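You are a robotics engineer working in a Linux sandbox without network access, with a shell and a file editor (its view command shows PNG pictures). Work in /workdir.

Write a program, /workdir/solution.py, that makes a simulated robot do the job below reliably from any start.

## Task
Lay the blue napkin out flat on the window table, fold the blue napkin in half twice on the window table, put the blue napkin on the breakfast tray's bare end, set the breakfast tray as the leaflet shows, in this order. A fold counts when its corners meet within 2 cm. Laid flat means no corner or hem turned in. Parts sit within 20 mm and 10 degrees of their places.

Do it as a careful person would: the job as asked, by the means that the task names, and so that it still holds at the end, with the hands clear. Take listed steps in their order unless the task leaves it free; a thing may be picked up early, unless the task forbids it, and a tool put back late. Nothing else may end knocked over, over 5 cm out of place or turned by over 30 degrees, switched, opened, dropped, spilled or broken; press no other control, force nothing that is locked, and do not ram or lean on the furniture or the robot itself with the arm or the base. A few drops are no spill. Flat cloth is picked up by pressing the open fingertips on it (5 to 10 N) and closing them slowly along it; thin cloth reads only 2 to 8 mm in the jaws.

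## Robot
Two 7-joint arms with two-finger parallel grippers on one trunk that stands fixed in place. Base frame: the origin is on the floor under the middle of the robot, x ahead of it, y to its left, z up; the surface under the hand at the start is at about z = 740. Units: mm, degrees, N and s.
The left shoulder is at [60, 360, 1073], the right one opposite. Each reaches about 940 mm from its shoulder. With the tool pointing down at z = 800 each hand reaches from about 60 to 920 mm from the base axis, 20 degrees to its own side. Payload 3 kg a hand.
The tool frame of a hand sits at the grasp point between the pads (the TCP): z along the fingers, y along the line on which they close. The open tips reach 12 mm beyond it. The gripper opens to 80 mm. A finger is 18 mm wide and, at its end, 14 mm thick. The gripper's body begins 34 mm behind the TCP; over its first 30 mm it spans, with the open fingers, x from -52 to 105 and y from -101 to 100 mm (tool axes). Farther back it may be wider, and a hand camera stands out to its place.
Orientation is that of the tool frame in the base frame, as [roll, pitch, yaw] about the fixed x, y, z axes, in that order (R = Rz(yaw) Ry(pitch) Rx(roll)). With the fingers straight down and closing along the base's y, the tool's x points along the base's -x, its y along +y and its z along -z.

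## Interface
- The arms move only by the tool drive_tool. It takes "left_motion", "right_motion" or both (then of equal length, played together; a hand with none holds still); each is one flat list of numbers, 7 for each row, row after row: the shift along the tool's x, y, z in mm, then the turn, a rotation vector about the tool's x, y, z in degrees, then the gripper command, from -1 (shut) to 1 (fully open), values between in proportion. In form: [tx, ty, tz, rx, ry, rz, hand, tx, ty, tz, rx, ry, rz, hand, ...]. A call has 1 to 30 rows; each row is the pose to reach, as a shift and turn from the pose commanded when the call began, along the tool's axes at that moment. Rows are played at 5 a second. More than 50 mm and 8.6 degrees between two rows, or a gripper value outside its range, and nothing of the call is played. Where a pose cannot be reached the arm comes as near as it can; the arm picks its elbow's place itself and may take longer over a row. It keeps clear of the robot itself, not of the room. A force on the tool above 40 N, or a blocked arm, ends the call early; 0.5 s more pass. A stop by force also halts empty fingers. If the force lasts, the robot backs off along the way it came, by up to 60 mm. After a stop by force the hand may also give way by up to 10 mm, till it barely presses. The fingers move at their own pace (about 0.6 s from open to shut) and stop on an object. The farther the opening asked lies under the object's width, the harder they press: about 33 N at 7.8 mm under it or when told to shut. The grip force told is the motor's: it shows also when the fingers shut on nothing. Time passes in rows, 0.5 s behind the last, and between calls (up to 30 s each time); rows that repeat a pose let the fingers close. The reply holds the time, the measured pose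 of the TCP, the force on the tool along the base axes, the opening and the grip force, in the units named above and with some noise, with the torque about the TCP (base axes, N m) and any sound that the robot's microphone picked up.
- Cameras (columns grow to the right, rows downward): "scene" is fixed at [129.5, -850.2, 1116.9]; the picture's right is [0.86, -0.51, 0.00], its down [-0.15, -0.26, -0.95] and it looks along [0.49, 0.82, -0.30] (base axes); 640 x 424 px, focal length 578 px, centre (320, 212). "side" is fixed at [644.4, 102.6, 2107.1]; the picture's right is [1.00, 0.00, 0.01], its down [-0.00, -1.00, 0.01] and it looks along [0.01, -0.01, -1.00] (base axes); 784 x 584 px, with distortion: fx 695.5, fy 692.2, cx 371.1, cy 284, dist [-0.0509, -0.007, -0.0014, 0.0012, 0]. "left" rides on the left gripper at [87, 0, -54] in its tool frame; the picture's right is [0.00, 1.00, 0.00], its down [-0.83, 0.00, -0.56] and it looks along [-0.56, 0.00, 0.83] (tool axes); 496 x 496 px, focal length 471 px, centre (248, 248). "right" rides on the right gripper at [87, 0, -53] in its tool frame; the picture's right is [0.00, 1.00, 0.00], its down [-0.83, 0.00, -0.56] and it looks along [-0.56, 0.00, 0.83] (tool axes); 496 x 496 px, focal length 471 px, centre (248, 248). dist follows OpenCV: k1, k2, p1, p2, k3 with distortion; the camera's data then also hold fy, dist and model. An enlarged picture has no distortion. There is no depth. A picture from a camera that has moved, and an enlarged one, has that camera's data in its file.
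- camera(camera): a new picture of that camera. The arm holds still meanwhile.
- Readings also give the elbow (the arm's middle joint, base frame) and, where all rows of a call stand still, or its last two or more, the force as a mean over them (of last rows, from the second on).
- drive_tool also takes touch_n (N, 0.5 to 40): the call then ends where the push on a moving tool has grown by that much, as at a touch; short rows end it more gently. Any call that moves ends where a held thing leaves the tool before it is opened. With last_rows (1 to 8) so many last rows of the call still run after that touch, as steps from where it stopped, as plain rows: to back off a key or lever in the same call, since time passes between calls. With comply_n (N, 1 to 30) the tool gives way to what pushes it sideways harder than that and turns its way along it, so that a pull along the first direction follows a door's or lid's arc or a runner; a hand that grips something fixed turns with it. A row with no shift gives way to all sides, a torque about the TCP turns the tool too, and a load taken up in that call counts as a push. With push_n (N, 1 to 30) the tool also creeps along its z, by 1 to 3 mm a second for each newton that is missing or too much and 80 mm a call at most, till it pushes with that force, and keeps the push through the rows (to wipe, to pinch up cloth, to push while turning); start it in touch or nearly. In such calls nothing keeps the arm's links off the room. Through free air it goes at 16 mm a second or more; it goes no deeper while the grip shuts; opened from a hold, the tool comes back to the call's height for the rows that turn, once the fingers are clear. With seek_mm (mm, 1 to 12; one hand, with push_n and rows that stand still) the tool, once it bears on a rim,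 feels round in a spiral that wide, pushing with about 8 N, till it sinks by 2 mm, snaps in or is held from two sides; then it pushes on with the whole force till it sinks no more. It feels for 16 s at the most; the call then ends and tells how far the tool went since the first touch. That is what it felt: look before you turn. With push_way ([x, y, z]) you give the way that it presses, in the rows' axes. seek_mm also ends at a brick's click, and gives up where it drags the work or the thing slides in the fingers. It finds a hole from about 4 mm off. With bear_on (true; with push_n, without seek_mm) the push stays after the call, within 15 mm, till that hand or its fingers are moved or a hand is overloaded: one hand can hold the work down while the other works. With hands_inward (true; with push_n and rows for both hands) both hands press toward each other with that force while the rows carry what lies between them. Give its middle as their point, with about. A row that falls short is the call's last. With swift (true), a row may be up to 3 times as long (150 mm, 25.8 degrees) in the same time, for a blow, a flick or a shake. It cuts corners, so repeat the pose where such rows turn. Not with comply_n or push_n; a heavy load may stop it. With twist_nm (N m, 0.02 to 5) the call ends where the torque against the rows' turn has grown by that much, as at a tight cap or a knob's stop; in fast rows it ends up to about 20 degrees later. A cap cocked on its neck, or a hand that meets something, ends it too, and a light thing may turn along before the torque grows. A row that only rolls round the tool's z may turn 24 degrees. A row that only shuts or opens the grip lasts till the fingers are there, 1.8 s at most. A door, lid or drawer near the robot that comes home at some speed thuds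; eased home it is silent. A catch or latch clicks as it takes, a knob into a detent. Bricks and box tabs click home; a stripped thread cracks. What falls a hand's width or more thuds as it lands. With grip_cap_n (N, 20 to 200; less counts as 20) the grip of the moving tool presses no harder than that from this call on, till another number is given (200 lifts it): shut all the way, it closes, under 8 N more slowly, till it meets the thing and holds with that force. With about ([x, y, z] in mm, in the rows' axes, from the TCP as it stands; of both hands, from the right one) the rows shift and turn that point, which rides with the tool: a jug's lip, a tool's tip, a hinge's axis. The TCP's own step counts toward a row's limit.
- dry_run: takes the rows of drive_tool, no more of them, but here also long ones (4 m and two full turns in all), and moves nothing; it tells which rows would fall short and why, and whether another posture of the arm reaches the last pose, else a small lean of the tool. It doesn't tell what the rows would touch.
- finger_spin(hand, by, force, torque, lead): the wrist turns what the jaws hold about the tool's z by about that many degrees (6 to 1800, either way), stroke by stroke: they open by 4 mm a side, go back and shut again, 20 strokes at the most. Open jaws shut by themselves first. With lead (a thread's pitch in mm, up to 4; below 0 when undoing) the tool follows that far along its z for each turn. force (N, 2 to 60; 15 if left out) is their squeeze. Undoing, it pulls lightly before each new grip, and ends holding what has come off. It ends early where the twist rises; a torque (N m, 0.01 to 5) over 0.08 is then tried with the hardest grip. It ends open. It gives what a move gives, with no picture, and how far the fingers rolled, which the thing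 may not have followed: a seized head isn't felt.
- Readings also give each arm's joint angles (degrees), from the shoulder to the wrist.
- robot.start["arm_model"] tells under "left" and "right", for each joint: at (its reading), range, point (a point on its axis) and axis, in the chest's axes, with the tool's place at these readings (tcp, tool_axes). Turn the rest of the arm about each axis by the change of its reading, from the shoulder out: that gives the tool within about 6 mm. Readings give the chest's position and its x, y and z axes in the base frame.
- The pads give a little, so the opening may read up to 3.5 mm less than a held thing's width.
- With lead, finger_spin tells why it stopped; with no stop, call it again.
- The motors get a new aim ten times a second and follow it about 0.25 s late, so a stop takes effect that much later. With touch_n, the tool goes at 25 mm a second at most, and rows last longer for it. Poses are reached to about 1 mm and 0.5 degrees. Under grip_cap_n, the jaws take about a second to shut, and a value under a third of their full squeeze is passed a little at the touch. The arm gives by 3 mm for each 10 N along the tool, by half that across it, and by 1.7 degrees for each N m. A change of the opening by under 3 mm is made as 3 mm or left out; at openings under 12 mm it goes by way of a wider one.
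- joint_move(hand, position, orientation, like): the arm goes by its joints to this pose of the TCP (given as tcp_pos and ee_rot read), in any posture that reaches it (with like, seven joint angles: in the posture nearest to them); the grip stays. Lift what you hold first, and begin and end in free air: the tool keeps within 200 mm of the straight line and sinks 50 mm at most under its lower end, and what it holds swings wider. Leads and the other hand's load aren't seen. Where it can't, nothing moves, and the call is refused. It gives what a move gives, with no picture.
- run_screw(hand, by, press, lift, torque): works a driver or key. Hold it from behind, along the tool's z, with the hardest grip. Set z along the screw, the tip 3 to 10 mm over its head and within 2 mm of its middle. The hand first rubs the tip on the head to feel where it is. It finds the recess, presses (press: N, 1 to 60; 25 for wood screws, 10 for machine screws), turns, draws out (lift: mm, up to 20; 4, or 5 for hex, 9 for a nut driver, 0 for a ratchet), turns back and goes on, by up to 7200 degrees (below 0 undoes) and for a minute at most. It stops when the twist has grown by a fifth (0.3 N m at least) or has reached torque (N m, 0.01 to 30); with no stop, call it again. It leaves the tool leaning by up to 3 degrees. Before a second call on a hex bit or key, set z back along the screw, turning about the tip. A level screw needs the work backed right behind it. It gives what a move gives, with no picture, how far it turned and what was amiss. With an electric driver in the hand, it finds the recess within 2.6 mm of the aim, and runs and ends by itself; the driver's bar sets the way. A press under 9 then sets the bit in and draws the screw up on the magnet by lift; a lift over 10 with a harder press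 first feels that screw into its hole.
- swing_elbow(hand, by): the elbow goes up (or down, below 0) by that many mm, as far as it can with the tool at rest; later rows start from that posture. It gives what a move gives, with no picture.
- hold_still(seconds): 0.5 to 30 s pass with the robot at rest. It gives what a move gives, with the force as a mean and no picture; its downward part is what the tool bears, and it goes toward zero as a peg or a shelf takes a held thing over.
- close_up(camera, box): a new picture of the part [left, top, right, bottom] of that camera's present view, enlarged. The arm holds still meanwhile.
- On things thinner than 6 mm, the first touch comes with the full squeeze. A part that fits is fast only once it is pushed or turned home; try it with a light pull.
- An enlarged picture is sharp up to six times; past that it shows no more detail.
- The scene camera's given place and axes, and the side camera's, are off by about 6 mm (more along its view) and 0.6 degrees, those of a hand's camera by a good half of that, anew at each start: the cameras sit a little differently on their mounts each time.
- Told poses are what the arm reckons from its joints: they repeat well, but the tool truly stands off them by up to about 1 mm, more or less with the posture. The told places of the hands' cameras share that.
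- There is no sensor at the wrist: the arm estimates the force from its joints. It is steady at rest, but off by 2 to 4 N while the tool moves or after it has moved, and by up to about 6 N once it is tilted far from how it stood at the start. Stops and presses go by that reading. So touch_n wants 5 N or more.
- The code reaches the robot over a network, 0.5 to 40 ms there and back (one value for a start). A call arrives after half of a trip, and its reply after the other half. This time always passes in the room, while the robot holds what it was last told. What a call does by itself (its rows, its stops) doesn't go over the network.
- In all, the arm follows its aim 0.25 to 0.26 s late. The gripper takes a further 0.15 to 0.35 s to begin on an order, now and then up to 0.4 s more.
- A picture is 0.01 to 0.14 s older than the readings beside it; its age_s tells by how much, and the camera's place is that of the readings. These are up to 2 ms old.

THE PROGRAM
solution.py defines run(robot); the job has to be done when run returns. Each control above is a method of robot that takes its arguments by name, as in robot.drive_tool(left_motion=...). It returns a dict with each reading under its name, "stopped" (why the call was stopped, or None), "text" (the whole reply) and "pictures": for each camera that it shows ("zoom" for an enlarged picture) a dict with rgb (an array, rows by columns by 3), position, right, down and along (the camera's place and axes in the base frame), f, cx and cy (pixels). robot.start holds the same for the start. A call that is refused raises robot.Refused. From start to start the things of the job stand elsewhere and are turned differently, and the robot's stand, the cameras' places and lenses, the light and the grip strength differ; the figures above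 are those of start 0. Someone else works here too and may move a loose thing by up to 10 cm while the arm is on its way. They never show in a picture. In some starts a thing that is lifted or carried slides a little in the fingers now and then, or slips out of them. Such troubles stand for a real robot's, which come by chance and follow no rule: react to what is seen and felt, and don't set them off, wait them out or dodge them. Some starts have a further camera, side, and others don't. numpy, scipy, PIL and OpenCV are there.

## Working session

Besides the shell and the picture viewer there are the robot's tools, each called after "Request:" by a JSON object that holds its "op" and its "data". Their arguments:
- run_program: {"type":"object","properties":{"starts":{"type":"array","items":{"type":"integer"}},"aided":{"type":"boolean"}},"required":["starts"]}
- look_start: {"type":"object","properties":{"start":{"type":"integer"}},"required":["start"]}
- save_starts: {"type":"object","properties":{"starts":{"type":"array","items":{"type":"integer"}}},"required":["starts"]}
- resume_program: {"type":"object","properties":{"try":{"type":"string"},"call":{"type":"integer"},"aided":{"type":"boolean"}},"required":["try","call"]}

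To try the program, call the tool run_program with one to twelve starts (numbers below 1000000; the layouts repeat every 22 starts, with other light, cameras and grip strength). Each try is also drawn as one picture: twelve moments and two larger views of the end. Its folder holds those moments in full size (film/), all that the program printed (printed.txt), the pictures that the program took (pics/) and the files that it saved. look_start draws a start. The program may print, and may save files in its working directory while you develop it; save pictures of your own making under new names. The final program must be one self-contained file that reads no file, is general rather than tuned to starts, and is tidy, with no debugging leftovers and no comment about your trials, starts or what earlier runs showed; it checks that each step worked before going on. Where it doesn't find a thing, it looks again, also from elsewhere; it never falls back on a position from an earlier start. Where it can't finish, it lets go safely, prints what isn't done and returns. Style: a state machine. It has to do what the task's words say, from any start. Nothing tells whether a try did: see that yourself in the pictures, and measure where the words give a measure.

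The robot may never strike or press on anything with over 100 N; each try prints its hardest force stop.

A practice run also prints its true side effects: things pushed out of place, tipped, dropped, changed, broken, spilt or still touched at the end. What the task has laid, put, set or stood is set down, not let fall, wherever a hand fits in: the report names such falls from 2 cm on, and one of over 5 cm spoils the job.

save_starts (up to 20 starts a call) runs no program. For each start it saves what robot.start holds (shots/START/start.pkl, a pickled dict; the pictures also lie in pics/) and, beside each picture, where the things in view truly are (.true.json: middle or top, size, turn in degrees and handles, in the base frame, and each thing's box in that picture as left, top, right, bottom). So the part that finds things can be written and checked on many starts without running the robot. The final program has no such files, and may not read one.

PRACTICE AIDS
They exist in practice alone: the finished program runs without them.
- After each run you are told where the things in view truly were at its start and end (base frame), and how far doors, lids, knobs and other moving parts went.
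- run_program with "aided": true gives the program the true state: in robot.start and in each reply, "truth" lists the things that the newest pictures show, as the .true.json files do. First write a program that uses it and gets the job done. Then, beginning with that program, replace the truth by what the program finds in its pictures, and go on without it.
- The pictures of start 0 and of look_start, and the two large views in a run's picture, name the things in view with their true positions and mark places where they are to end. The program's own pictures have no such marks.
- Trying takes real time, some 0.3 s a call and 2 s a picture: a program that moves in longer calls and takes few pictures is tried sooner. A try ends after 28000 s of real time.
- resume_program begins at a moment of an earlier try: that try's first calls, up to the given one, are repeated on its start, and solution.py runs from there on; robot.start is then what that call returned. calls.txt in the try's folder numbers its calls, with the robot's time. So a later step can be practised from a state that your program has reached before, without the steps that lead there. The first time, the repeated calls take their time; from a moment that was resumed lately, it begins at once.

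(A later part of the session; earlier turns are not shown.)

```bash
cd /workdir; ls; ls src dev old/src1 runs 2>/dev/null; wc -l src/*.py; cat src/a_base.py
```

```text
dev
old
pics
runs
shots
solution.py
src
start0
view
dev:
__pycache__
at.py
calib.pkl
col.py
data.py
dbg.py
exp.py
exp009.py
exp013.py
expc.py
fing.py
fitt.py
fx.py
harness.py
lib.py
mk.py
mont.py
new.py
pk.py
prof.py
show.py
srch.py
t.py
trayt.py
truth.py

old/src1:
a_base.py
b_arms.py
c_cloth.py
d_parts.py

runs:
003_start0
004_start0
005_start1
005_start4
006_start1
006_start2
006_start4
006_start6
007_start4
008_start0
008_start1
008_start10
008_start11
008_start2
008_start3
008_start4
008_start5
008_start6
008_start7
008_start8
008_start9
009_start0
009_start1
009_start10
009_start11
009_start2
009_start3
009_start4
009_start5
009_start6
009_start7
009_start8
009_start9
010_start11
011_start2
012_start8
013_start8
014_start12
014_start13
014_start14
014_start15
014_start16
014_start17
014_start18
014_start19
014_start20
014_start21
014_start24
014_start29
015_start0
016_start46
016_start47
016_start51
016_start52
016_start53
016_start56
016_start58
016_start60
016_start61
016_start63
016_start64
016_start65

src:
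a_base.py
b_arms.py
c_cloth.py
d_parts.py
e_table.py
  230 src/a_base.py
  177 src/b_arms.py
  104 src/c_cloth.py
  171 src/d_parts.py
  272 src/e_table.py
  954 total
import itertools
from collections import Counter, namedtuple
from functools import cached_property

import cv2
import numpy as np
from scipy import ndimage, optimize
from scipy.spatial.transform import Rotation

HANDS = ("left", "right")
SIDE = {"left": 1.0, "right": -1.0}
OTHER = {"left": "right", "right": "left"}
TABLE = 740.0


class Setback(Exception):
    """A step has not come out as it should."""


# ---------------------------------------------------------------- geometry

def vec(*values):
    return np.array(values, float)


def norm(v):
    return float(np.linalg.norm(v))


def unit(v):
    return np.asarray(v, float) / max(norm(v), 1e-9)


def units(vectors):
    return vectors / (np.linalg.norm(vectors, axis=-1, keepdims=True) + 1e-9)


def heading(degrees):
    return vec(np.cos(np.radians(degrees)), np.sin(np.radians(degrees)))


def azimuth(v):
    return float(np.degrees(np.arctan2(v[1], v[0])))


def across(v):
    return vec(-v[1], v[0])


def wrap(angle, period=360.0):
    return (angle + period / 2) % period - period / 2


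def at(xy, z):
    return vec(xy[0], xy[1], z)


def ramp(values, low, high):
    return np.clip((values - low) / (high - low), 0, 1)


def ring(xy, radius, z, count=16):
    angles = np.linspace(0, 2 * np.pi, count, endpoint=False)
    return np.c_[xy[0] + radius * np.cos(angles), xy[1] + radius * np.sin(angles), np.full(count, z)]


def block(xs, ys, zs):
    return np.array(list(itertools.product(xs, ys, zs)), float)


def spin(degrees):
    c, s = heading(degrees)
    return np.array([(c, -s, 0), (s, c, 0), (0, 0, 1)])


def slope(direction):
    """The angle of a unit vector from the vertical, as a horizontal vector."""
    return unit(direction[:2]) * np.degrees(np.arccos(np.clip(direction[2], -1, 1)))


class Pose:
    """A hand pose: the fingers point down, roll by `yaw` about the vertical (0: they
    close along y, the camera is on the robot's side) and then lean by |lean| degrees
    toward the horizontal direction `lean`."""

    DOWN = np.diag([-1.0, 1.0, -1.0])

    def __init__(self, p, yaw=0.0, lean=(0.0, 0.0)):
        self.p = np.array(p, float)
        self.yaw = float(yaw)
        self.lean = np.array(lean, float)

    @staticmethod
    def swing(lean):
        return Rotation.from_rotvec([lean[1], -lean[0], 0.0], degrees=True).as_matrix()

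    @classmethod
    def from_axes(cls, p, axes, near_yaw):
        lean = -slope(-axes[:, 2])
        yaw = azimuth(-(cls.swing(lean).T @ axes)[:, 0])
        return cls(p, near_yaw + wrap(yaw - near_yaw), lean)

    @cached_property
    def axes(self):
        return self.swing(self.lean) @ spin(self.yaw) @ self.DOWN

    def carry(self, points):
        """Points of the tool frame in the base frame."""
        return self.p + points @ self.axes.T

    def moved(self, shift):
        return Pose(self.p + shift, self.yaw, self.lean)

    def raised(self, height):
        return self.moved(vec(0, 0, height))

    def placed(self, p):
        return Pose(p, self.yaw, self.lean)

    def toward(self, other, t):
        return Pose(self.p + (other.p - self.p) * t, self.yaw + (other.yaw - self.yaw) * t,
                    self.lean + (other.lean - self.lean) * t)


def climb(score, start, steps, rounds=5, count=150):
    """The arguments near `start` with the highest score, by a narrowing random search
    that begins with the rows of `steps` as its strides."""
    random = np.random.default_rng(0)
    offset, scatter = np.zeros(len(steps)), np.eye(len(steps))
    for size in [4 * count] + [count] * (rounds - 1):
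        tries = np.vstack([offset, random.multivariate_normal(offset, scatter, size)])
        scores = score(start + tries @ steps)
        leaders = tries[np.argsort(-scores)[:count // 10]]
        scatter = 0.25 * scatter + 0.75 * np.cov(leaders.T)
        offset = leaders[0]
    return start + offset @ steps, float(scores.max())


# ---------------------------------------------------------------- pictures

def disc(radius):
    return cv2.getStructuringElement(cv2.MORPH_ELLIPSE, (2 * radius + 1, 2 * radius + 1))


def lookup(image, pixels):
    return cv2.remap(image, np.ascontiguousarray(pixels, np.float32), None, cv2.INTER_LINEAR)


def largest_patch(mask):
    labels, _ = ndimage.label(mask)
    return labels == 1 + np.argmax(np.bincount(labels.ravel(), minlength=2)[1:])


class View:
    """A picture, the model of the camera that took it, and its colours and edges."""

    def __init__(self, picture, shift=0.0):
        self.rgb = picture["rgb"]
        self.origin = np.array(picture["position"], float) + shift
        self.axes = np.array([picture["right"], picture["down"], picture["along"]], float)
        self.focal = float(picture["f"])
        self.centre = vec(picture["cx"], picture["cy"]) - 0.5
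        self.size = vec(self.rgb.shape[1], self.rgb.shape[0])
        self.free = np.ones(self.rgb.shape[:2], np.float32)
        red, green, blue = cv2.split(np.log(cv2.GaussianBlur(self.rgb.astype(np.float32), (0, 0), 0.7) + 6))
        warm, pale = red - green, green - blue
        self.colours = {
            "yellow": ramp(pale - warm, 0.18, 0.36),
            "brown": ramp(warm, 0.2, 0.3) * ramp(pale, 0.3, 0.42) * ramp(pale - warm, 0.42, 0.28),
            "white": ramp(np.abs(warm + pale), 0.44, 0.24),
            "blue": ramp(-warm - pale, -0.05, 0.2),
            "red": ramp(warm - pale, 0.0, 0.1),
            "cork": ramp(pale - warm, 0.0, 0.1),
        }
        self.channels = cv2.merge([(red + green + blue) / 3, 1.5 * warm, 1.5 * pale])
        self.fields = {}

    def pixels(self, points):
        local = (np.asarray(points, float) - self.origin) @ self.axes.T
        return local[..., :2] / np.maximum(local[..., 2:], 1.0) * self.focal + self.centre

    def scale(self, point):
        """Pixels to the millimetre at that point."""
        return self.focal / norm(point - self.origin)

    def hide(self, body):
        """Leaves out the part of the picture that a convex body (a cloud of points) covers."""
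        if ((body - self.origin) @ self.axes[2]).min() > 20:
            cv2.fillConvexPoly(self.free, cv2.convexHull(self.pixels(body).astype(np.int32)), 0.0)

    def field(self, blur):
        """Each pixel's edge direction, as a doubled angle, scaled to 1 on the crest of an edge."""
        if blur not in self.fields:
            smooth = cv2.GaussianBlur(self.channels, (0, 0), 0.7)
            du, dv = (cv2.Sobel(smooth, cv2.CV_32F, *order) / 8 for order in ((1, 0), (0, 1)))
            crest = cv2.dilate((du * du + dv * dv).sum(2), disc(2)) + 0.02 ** 2
            field = cv2.merge([(du * du - dv * dv).sum(2) / crest, (2 * du * dv).sum(2) / crest])
            self.fields[blur] = cv2.GaussianBlur(field, (0, 0), blur) * np.float32(np.hypot(1, blur))
        return self.fields[blur]

    def edge_match(self, points, normals, blur):
        """How well each row of outline points lies on edges of the picture. The normals are
        those of the planes through the camera that touch the outline there."""
        pixels = self.pixels(points)
        u, v = np.moveaxis(units(normals @ self.axes[:2].T), -1, 0)
        field, free = lookup(self.field(blur), pixels), lookup(self.free, pixels) * normals.any(-1)
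        match = field[..., 0] * (u * u - v * v) + field[..., 1] * 2 * u * v
        return (match * free).sum(1) / np.maximum(free.sum(1), 0.5 * free.shape[1])

    def colour_match(self, points, colour):
        pixels = self.pixels(points)
        free = lookup(self.free, pixels)
        return (lookup(self.colours[colour], pixels) * free).sum(1) / np.maximum(free.sum(1), 0.4 * free.shape[1])


class TopView:
    """A picture redrawn as seen from above on a level surface; rows run along x, columns along y."""

    def __init__(self, view, low, high, z, cell=1.0):
        self.low, self.cell = np.array(low, float), cell
        self.xy = np.moveaxis(np.mgrid[low[0]:high[0]:cell, low[1]:high[1]:cell], 0, -1)
        self.pixels = view.pixels(np.dstack([self.xy, np.full(self.xy.shape[:2], z)]))
        self.seen = self.sample(view.free) > 0.99

    def sample(self, image):
        return lookup(image, self.pixels)

    def value(self, grid, xy):
        index = (np.atleast_2d(xy) - self.low) / self.cell
        return ndimage.map_coordinates(grid.astype(np.float32), np.moveaxis(index, -1, 0), order=0)
```

```bash
cd /workdir; cat src/b_arms.py; cat src/d_parts.py
```

```text
# ---------------------------------------------------------------- arms

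FINGER_EDGE = np.array([(7.2, 13, 11.2), (7.2, 0, 11.2), (5.3, 0, 12.2), (2.0, 0, 12.6), (1.7, 0, 10.7), (-2.5, 0, 12.6),
                        (-6.3, 0, 12.2), (-8.5, 0, 10.7), (-9.6, 0, 8.8), (-9.9, 0, 6.1), (-6.6, 0, 2.2),
                        (-9.2, 0, 1.6), (-9.0, 0, -5.2)])
HAND_BODY = np.vstack([block((-26, -13, 0, 13, 26), np.linspace(-102, 102, 15), (-34,)),
                       block((-33, 33), np.linspace(-102, 102, 15), (-46, -70)),
                       block((-52, 50, 70, 88, 105), (-22, 0, 22), (-34, -60))])


def finger(opening, side, margin=0.0):
    """Points on a finger, in the tool frame."""
    wide = (-10 - margin, 0, 10 + margin)
    return np.vstack([block(wide, side * (opening / 2 + vec(-margin, thick + margin)), (z,))
                      for z, thick in ((12 + margin, 14), (0, 16), (-12, 20), (-24, 24), (-34, 27))])


class Arms:
    """Both arms: readings, reach and smooth moves through waypoints."""

    WRIST_BACK, WRIST_ASIDE, STRETCH = 207.0, 88.0, 703.0
    ROW_TURN = 8.0
    ROLL_RANGE = (-112.0, 202.0)

    def __init__(self, robot):
        self.robot = robot
        self.now = dict(robot.start)
        self.shoulder = {h: vec(60, 360 * SIDE[h], 1073) for h in HANDS}
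        for hand, model in robot.start.get("arm_model", {}).items():
            self.shoulder[hand] = vec(*model["point"][0]) + robot.start["chest position"]
        self.mount_error = {h: np.zeros(3) for h in HANDS}
        self.finger_views = {h: [] for h in HANDS}
        self.opening = {h: 0.0 if self.now[h + "_grip_force"] > 5 else self.width(h) for h in HANDS}

    def call(self, control, **arguments):
        reply = getattr(self.robot, control)(**arguments)
        self.now.update(reply)
        return reply

    def look(self, hand, area=None):
        """A picture of the hand's camera; with `area`, one enlarged to the box around these points."""
        pose = self.pose(hand)
        shift = pose.axes @ self.mount_error[hand]
        view = View(self.call("camera", camera=hand)["pictures"][hand], shift)
        if area is not None:
            pixels = np.clip(view.pixels(area), 0, view.size)
            box = [int(n) for n in (*pixels.min(0), *pixels.max(0))]
            if min(box[2] - box[0], box[3] - box[1]) > 60:
                view = View(self.call("close_up", camera=hand, box=box)["pictures"]["zoom"], shift)
        for side in (-1, 1):
            view.hide(pose.carry(finger(self.width(hand), side, 1.5)))
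        return view

    def calibrate(self, hand):
        """Finds how far the camera sits off its told place, from where it sees the open fingertips."""
        pose = self.pose(hand)
        self.finger_views[hand].append((View(self.call("camera", camera=hand)["pictures"][hand]), pose))
        pieces = [(a + (b - a) * t + vec(0, self.width(hand) / 2, 0), b - a) for a, b in zip(FINGER_EDGE, FINGER_EDGE[1:])
                  for t in np.arange(0.5, norm(b - a)) / norm(b - a)]
        points, tangents = (np.vstack([part, part * (1, -1, 1)]) for part in map(np.array, zip(*pieces)))

        def score(errors, blur):
            total = 0
            for view, seen_from in self.finger_views[hand]:
                edge = seen_from.carry(points - errors[:, None])
                total += view.edge_match(edge, np.cross(edge - view.origin, tangents @ seen_from.axes.T), blur)
            return total / len(self.finger_views[hand])

        error = np.zeros(3)
        for blur, stride in ((6, 3.5), (2, 1.2), (0.7, 0.4)):
            error, match = climb(lambda errors: score(errors, blur), error, np.eye(3) * stride, rounds=7, count=200)
        if match > 0.3:
            self.mount_error[hand] = error
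        return match

    def width(self, hand):
        return float(self.now[hand + "_width"])

    def force(self, hand):
        return np.array(self.now[hand + "_force"], float)

    def bearing(self, hand, p):
        return azimuth(p[:2] - self.shoulder[hand][:2])

    def pose(self, hand):
        p = np.array(self.now[hand + "_tcp_pos"], float)
        axes = Rotation.from_euler("xyz", self.now[hand + "_ee_rot"], degrees=True).as_matrix()
        wrist_roll = self.now[hand + "_joint angles"][6]
        return Pose.from_axes(p, axes, self.bearing(hand, p) + SIDE[hand] * wrist_roll)

    def stretch(self, hand, pose):
        """The distance from shoulder to wrist that the pose asks for."""
        fingers = pose.axes[:, 2]
        arm = pose.p - self.WRIST_BACK * fingers - self.shoulder[hand]
        along = arm @ fingers
        return float(np.hypot(along, norm(arm - along * fingers) - self.WRIST_ASIDE))

    def can_roll(self, hand, pose):
        roll = SIDE[hand] * (self.bearing(hand, pose.p) - pose.yaw)
        return self.ROLL_RANGE[0] <= roll <= self.ROLL_RANGE[1]

    def reachable(self, hand, pose):
        return self.stretch(hand, pose) <= self.STRETCH and self.can_roll(hand, pose)

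    def within_reach(self, hand, pose):
        """The pose, leant outward as far as the arm needs to get there."""
        outward = heading(self.bearing(hand, pose.p))

        def leant(angle):
            return Pose(pose.p, pose.yaw, pose.lean + outward * angle)

        def excess(angle):
            return self.stretch(hand, leant(angle)) - self.STRETCH - 3

        if excess(0) <= 0:
            return pose
        most = max(5.0, 55.0 - pose.lean @ outward)
        return leant(optimize.brentq(excess, 0, most, xtol=0.05) if excess(most) < 0 else most)

    def rows_along(self, routes, speed, ease):
        """Cuts the routes into rows of bounded length; the hands pass their waypoints together."""
        hands = list(routes)
        fine = {h: [self.pose(h)] for h in hands}
        last = {h: fine[h][0] for h in hands}
        for leg in range(max(len(route) for route in routes.values())):
            ends = {h: routes[h][min(leg, len(routes[h]) - 1)] for h in hands}
            count = 1 + int(max(max(norm(ends[h].p - last[h].p) / 8, abs(ends[h].yaw - last[h].yaw) / 2,
                                    norm(ends[h].lean - last[h].lean) / 2) for h in hands))
            for h in hands:
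                fine[h] += [self.within_reach(h, last[h].toward(ends[h], (i + 1) / count))
                            for i in range(count)]
            last = ends
        cost = np.max([[max(norm(b.p - a.p) / (speed / 5),
                            (abs(b.yaw - a.yaw) ** 2 + norm(b.lean - a.lean) ** 2) ** 0.5 / (self.ROW_TURN - 0.8))
                        for a, b in zip(fine[h], fine[h][1:])] for h in hands], 0)
        done = np.concatenate([[0], np.cumsum(cost + 1e-9)])
        count = max(1, int(np.ceil(done[-1])) + ease)
        index = np.arange(count)
        weights = np.minimum(1, np.minimum(index + 1, count - index) / (ease + 1))
        while weights.sum() < done[-1]:
            weights = np.insert(weights, len(weights) // 2, 1.0)
        marks = np.interp(np.cumsum(weights) / weights.sum() * done[-1], done, np.arange(len(done)))
        lower = np.minimum(marks.astype(int), len(done) - 2)
        return {h: [fine[h][i].toward(fine[h][i + 1], m - i) for i, m in zip(lower, marks)] for h in hands}

    def play(self, rows, openings, **options):
        """Plays poses and openings row by row; gives the reason of an early stop, if any."""
        count = len(next(iter(rows.values())))
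        for first in range(0, count, 30):
            motions = {}
            for hand, poses in rows.items():
                here = self.pose(hand)
                numbers = []
                for pose, opening in zip(poses[first:first + 30], openings[hand][first:first + 30]):
                    turn = Rotation.from_matrix(here.axes.T @ pose.axes).as_rotvec(degrees=True)
                    numbers += [*(here.axes.T @ (pose.p - here.p)), *turn, np.clip(opening / 40 - 1, -1, 1)]
                    self.opening[hand] = opening
                motions[hand + "_motion"] = [float(n) for n in numbers]
            reply = self.call("drive_tool", **motions, **options)
            if reply["stopped"]:
                return reply["stopped"]
        return None

    def move(self, routes, speed=220.0, ease=1, opening=None, dwell=0, **options):
        """Moves one or both hands through their waypoints. `opening` maps a hand to the
        width that it takes on the way."""
        rows = self.rows_along(routes, speed, ease)
        rows = {h: poses + poses[-1:] * dwell for h, poses in rows.items()}
        openings = {h: [(opening or {}).get(h, self.opening[h])] * len(rows[h]) for h in rows}
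        return self.play(rows, openings, **options)

    def grip(self, hands, widths, **options):
        """Steps the jaws of the given hands through the widths, standing still."""
        rows = {h: [self.pose(h)] * len(widths) for h in hands}
        return self.play(rows, {h: list(widths) for h in hands}, **options)


# ---------------------------------------------------------------- seeing the crockery

class Shape:
    """A round thing. `profile` is its outside as (radius, height) from foot to top, `arcs` its
    sharp edges as (radius, height, degrees in sight, weight), `sides` the heights between which its
    outline shows and `paints` its colours as (radius, height, colour)."""

    def __init__(self, name, profile, arcs, sides, paints):
        self.name, self.paints = name, paints
        self.profile = np.array(profile, float)
        self.radius, self.height = self.profile.max(0)
        self.level = max(h for r, h in profile if r == self.radius)
        self.arcs = np.array([(r, h, np.radians(a)) for r, h, span, count in arcs
                              for a in np.linspace(-span / 2, span / 2, count, endpoint=False)]).reshape(-1, 3)
        self.sides = []
        for (r0, h0), (r1, h1) in zip(profile, profile[1:]):
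            if sides[0] <= h0 and h1 <= sides[1]:
                count = int(np.hypot(r1 - r0, h1 - h0) / 4.5) + 1
                self.sides += [(r0 + (r1 - r0) * t, h0 + (h1 - h0) * t, *unit(vec(h1 - h0, r0 - r1)), sign)
                               for t in (np.arange(count) + 0.5) / count for sign in (-1, 1)]
        self.sides = np.array(self.sides).reshape(-1, 5)

    def standing(self, xy, floor):
        return Thing(self, (xy[0], xy[1], floor + self.level, 0, 0))

    def match(self, view, states, blur):
        """Scores states (the middle of the widest level and the tilt vector, one a row) against a picture."""
        tilt = np.radians(np.hypot(states[:, 3], states[:, 4]))[:, None]
        up = np.c_[units(states[:, 3:]) * np.sin(tilt), np.cos(tilt)][:, None]
        foot = states[:, None, :3] - up * self.level
        camera = view.origin - foot
        above = (camera * up).sum(-1)
        front = units(camera - up * above[..., None])
        away, side = (camera * front).sum(-1), np.cross(up, front)

        def outward(angle):
            return front * np.cos(angle)[..., None] + side * np.sin(angle)[..., None]

        def point(r, h, angle):
            return foot + outward(angle) * np.reshape(r, (-1, 1)) + up * np.reshape(h, (-1, 1))

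        r, h, angle = self.arcs.T
        on_arcs = point(r, h, angle)
        arc_normals = np.cross(on_arcs - view.origin, outward(angle + np.pi / 2))
        r, h, out, rise, sign = self.sides.T
        cosine = (out * r + rise * (h - above)) / (out * away)
        angle = sign * np.arccos(np.clip(cosine, -1, 1))
        side_normals = (outward(angle) * out[:, None] + up * rise[:, None]) * (np.abs(cosine) < 1)[..., None]
        edges = view.edge_match(np.hstack([on_arcs, point(r, h, angle)]), np.hstack([arc_normals, side_normals]), blur)
        around = np.linspace(0, 2 * np.pi, 10, endpoint=False)
        colours = np.mean([view.colour_match(point(r, h, around), colour) for r, h, colour in self.paints], 0)
        return edges * (0.1 + 0.9 * ramp(colours, 0.1, 0.7))

    def fit(self, view, start, play=4.0, sink=7.0, tilting=14.0):
        """The thing near the state `start`: about `play` mm aside, `sink` mm higher or lower.
        It keeps the tilt of that state unless another fits clearly better."""
        start = np.array(start, float)
        scale, ray = view.scale(start[:3]), unit(start[:3] - view.origin)
        aside = unit(np.cross(ray, view.axes[1]))
        steps = np.zeros((5, 5))
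        steps[:3, :3] = aside * play, np.cross(ray, aside) * play, ray * sink * 0.7
        steps[3:, 3:] = np.eye(2) * tilting

        def settle(state, steps, count):
            for blur, share in ((round(1.0 * scale, 1), 1.0), (round(0.5 * scale, 1), 0.6), (0.6, 0.2)):
                def score(states):
                    astray = (np.maximum(0, np.abs(states[:, 2] - start[2]) - sink)
                              + np.maximum(0, np.hypot(*(states[:, 3:] - start[3:]).T) - 2.5 * tilting))
                    return self.match(view, states, blur) - 0.03 * astray

                narrowed = steps * np.where(np.arange(len(steps)) < 2, share ** 2, share)[:, None]
                state, best = climb(score, state, narrowed, count=count)
            return Thing(self, state, best)

        found = plain = settle(start, steps[:3], 80)
        if tilting and len(self.arcs) and plain.score < 0.62:
            for state in (plain.state, start):
                tilted = settle(state, steps, 200)
                if tilted.score > max(found.score, plain.score + 0.05):
                    found = tilted
        return found

    def search(self, view, low, high, floor, **limits):
        """The likeliest fits among what stands on about the level `floor` in the given area."""
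        grid = np.mgrid[low[0]:high[0]:4.0, low[1]:high[1]:4.0].reshape(2, -1).T
        states = np.c_[grid, np.tile((floor + self.level, 0, 0), (len(grid), 1))]
        colour = self.paints[-1][2]
        tinted = lookup(cv2.blur(view.colours[colour], (9, 9)), view.pixels(states[None, :, :3]))[0] > 0.3
        states, found = states[tinted], []
        if len(states):
            states = states[np.argsort(-self.match(view, states, round(2 * view.scale(states.mean(0)[:3]))))]
        while len(states) and len(found) < 3:
            found.append(self.fit(view, states[0], **limits))
            states = states[np.hypot(*(states[:, :2] - states[0, :2]).T) > 30]
        return [thing for thing in found if thing.score > 0.25]


class Thing:
    """A shape at a place."""

    def __init__(self, shape, state, score=1.0):
        self.shape, self.state, self.score = shape, np.array(state, float), score
        self.place, self.tilt = self.state[:3], self.state[3:]
        self.axes = Pose.swing(-self.tilt)
        self.up = self.axes[:, 2]

    def at_height(self, h):
        return self.place + self.up * (h - self.shape.level)

    def points(self):
        local = np.vstack([ring((0, 0), r, h - self.shape.level) for r, h in self.shape.profile])
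        return self.place + local @ self.axes.T

    def gap(self, points):
        """The distance from the nearest of the points to the cylinder around the thing."""
        local = (points - self.at_height(self.shape.height / 2)) @ self.axes
        wide, high = np.hypot(local[:, 0], local[:, 1]) - self.shape.radius, np.abs(local[:, 2]) - self.shape.height / 2
        return float((np.hypot(np.maximum(wide, 0), np.maximum(high, 0)) + np.minimum(np.maximum(wide, high), 0)).min())


EGG_PROFILE = [(21 * np.cos(a), 23 + (31 if a > 0 else 23) * np.sin(a)) for a in np.radians(np.arange(-90, 91, 6))]
BOWL = Shape("bowl", [(28, 0), (28, 8), (42, 19), (47.5, 31), (52.5, 61)],
             [(52.5, 61, 360, 48), (49.2, 61, 360, 48)], (31, 61), [(51.3, 61, "blue"), (35, 61, "white")])
CUP = Shape("egg cup", [(21, 0), (21, 3), (11, 8), (11, 14), (21, 26), (24, 42)],
            [(24, 42, 360, 30), (21, 42, 360, 36), (21, 1.5, 150, 14)], (26, 42), [(22.5, 42, "white"), (13, 42, "white")])
EGG = Shape("egg", EGG_PROFILE, [], (5, 52), [(16, 23, "brown"), (8, 30, "brown")])
POT = Shape("butter pot", [(25, 0), (25, 40)],
            [(24.8, 39.5, 360, 28), (20.3, 40, 360, 42), (25, 0, 150, 10)], (0, 40), [(12, 40, "yellow"), (22.7, 40, "yellow")])
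LID = Shape("lid", [(19, 0), (19, 6), (26, 6), (26, 9), (6.5, 15), (8.5, 18), (8.5, 27), (5, 30)],
            [(26.2, 9, 360, 42), (8.5, 27, 360, 20), (5, 30, 360, 12)], (18, 27), [(21, 10, "yellow"), (13, 13, "yellow")])
BIG_MAT, SMALL_MAT = (Shape("mat", [(r, 0), (r, 1)], [(r, 0.5, 360, 48)], (0, 0),
                            [(r + 6, 0, "red"), (r - 6, 0, "cork")]) for r in (40, 27.5))


def tell_apart(choices):
    """One fit or none from each list, so that no two share a place and the sum of scores is highest."""
    def worth(things):
        crowded = any(norm(a.place[:2] - b.place[:2]) < 0.6 * (a.shape.radius + b.shape.radius)
                      for a, b in itertools.combinations(things, 2))
        return -1 if crowded else sum(thing.score for thing in things)

    picks = ([thing for thing in pick if thing] for pick in itertools.product(*(fits + [None] for fits in choices)))
    return {thing.shape: thing for thing in max(picks, key=worth)}


class Tray:
    """The tray's rim as a rectangle; `along` runs from its bare end to the mats."""

    FLOOR, RIM = TABLE + 7, TABLE + 20

    def __init__(self, view):
        top = TopView(view, (450, -100), (1050, 850), self.RIM, cell=2.0)
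        red = (cv2.blur(top.sample(view.colours["red"]), (3, 3)) > 0.5) & top.seen
        dim = top.sample(view.channels[..., 0])
        lit = cv2.morphologyEx((dim > np.percentile(dim[top.seen], 90) - 0.45).astype(np.uint8), cv2.MORPH_CLOSE, disc(2))
        mask = largest_patch(cv2.morphologyEx((red & (lit == 0)).astype(np.uint8), cv2.MORPH_OPEN, disc(1)))
        if mask.sum() < 4000:
            raise Setback("the tray is not in sight")
        corners = cv2.boxPoints(cv2.minAreaRect(top.xy[mask].astype(np.float32))).astype(float)
        short, long = sorted((corners[1] - corners[0], corners[2] - corners[1]), key=norm)
        self.centre, self.length, self.width = corners.mean(0), norm(long), norm(short)
        self.along = unit(long) * np.sign(long[0])
        self.low, self.high = corners.min(0), corners.max(0)

    def point(self, local):
        return self.centre + self.along * local[0] + across(self.along) * local[1]

    def local(self, xy):
        return vec((xy - self.centre) @ self.along, (xy - self.centre) @ across(self.along))
```

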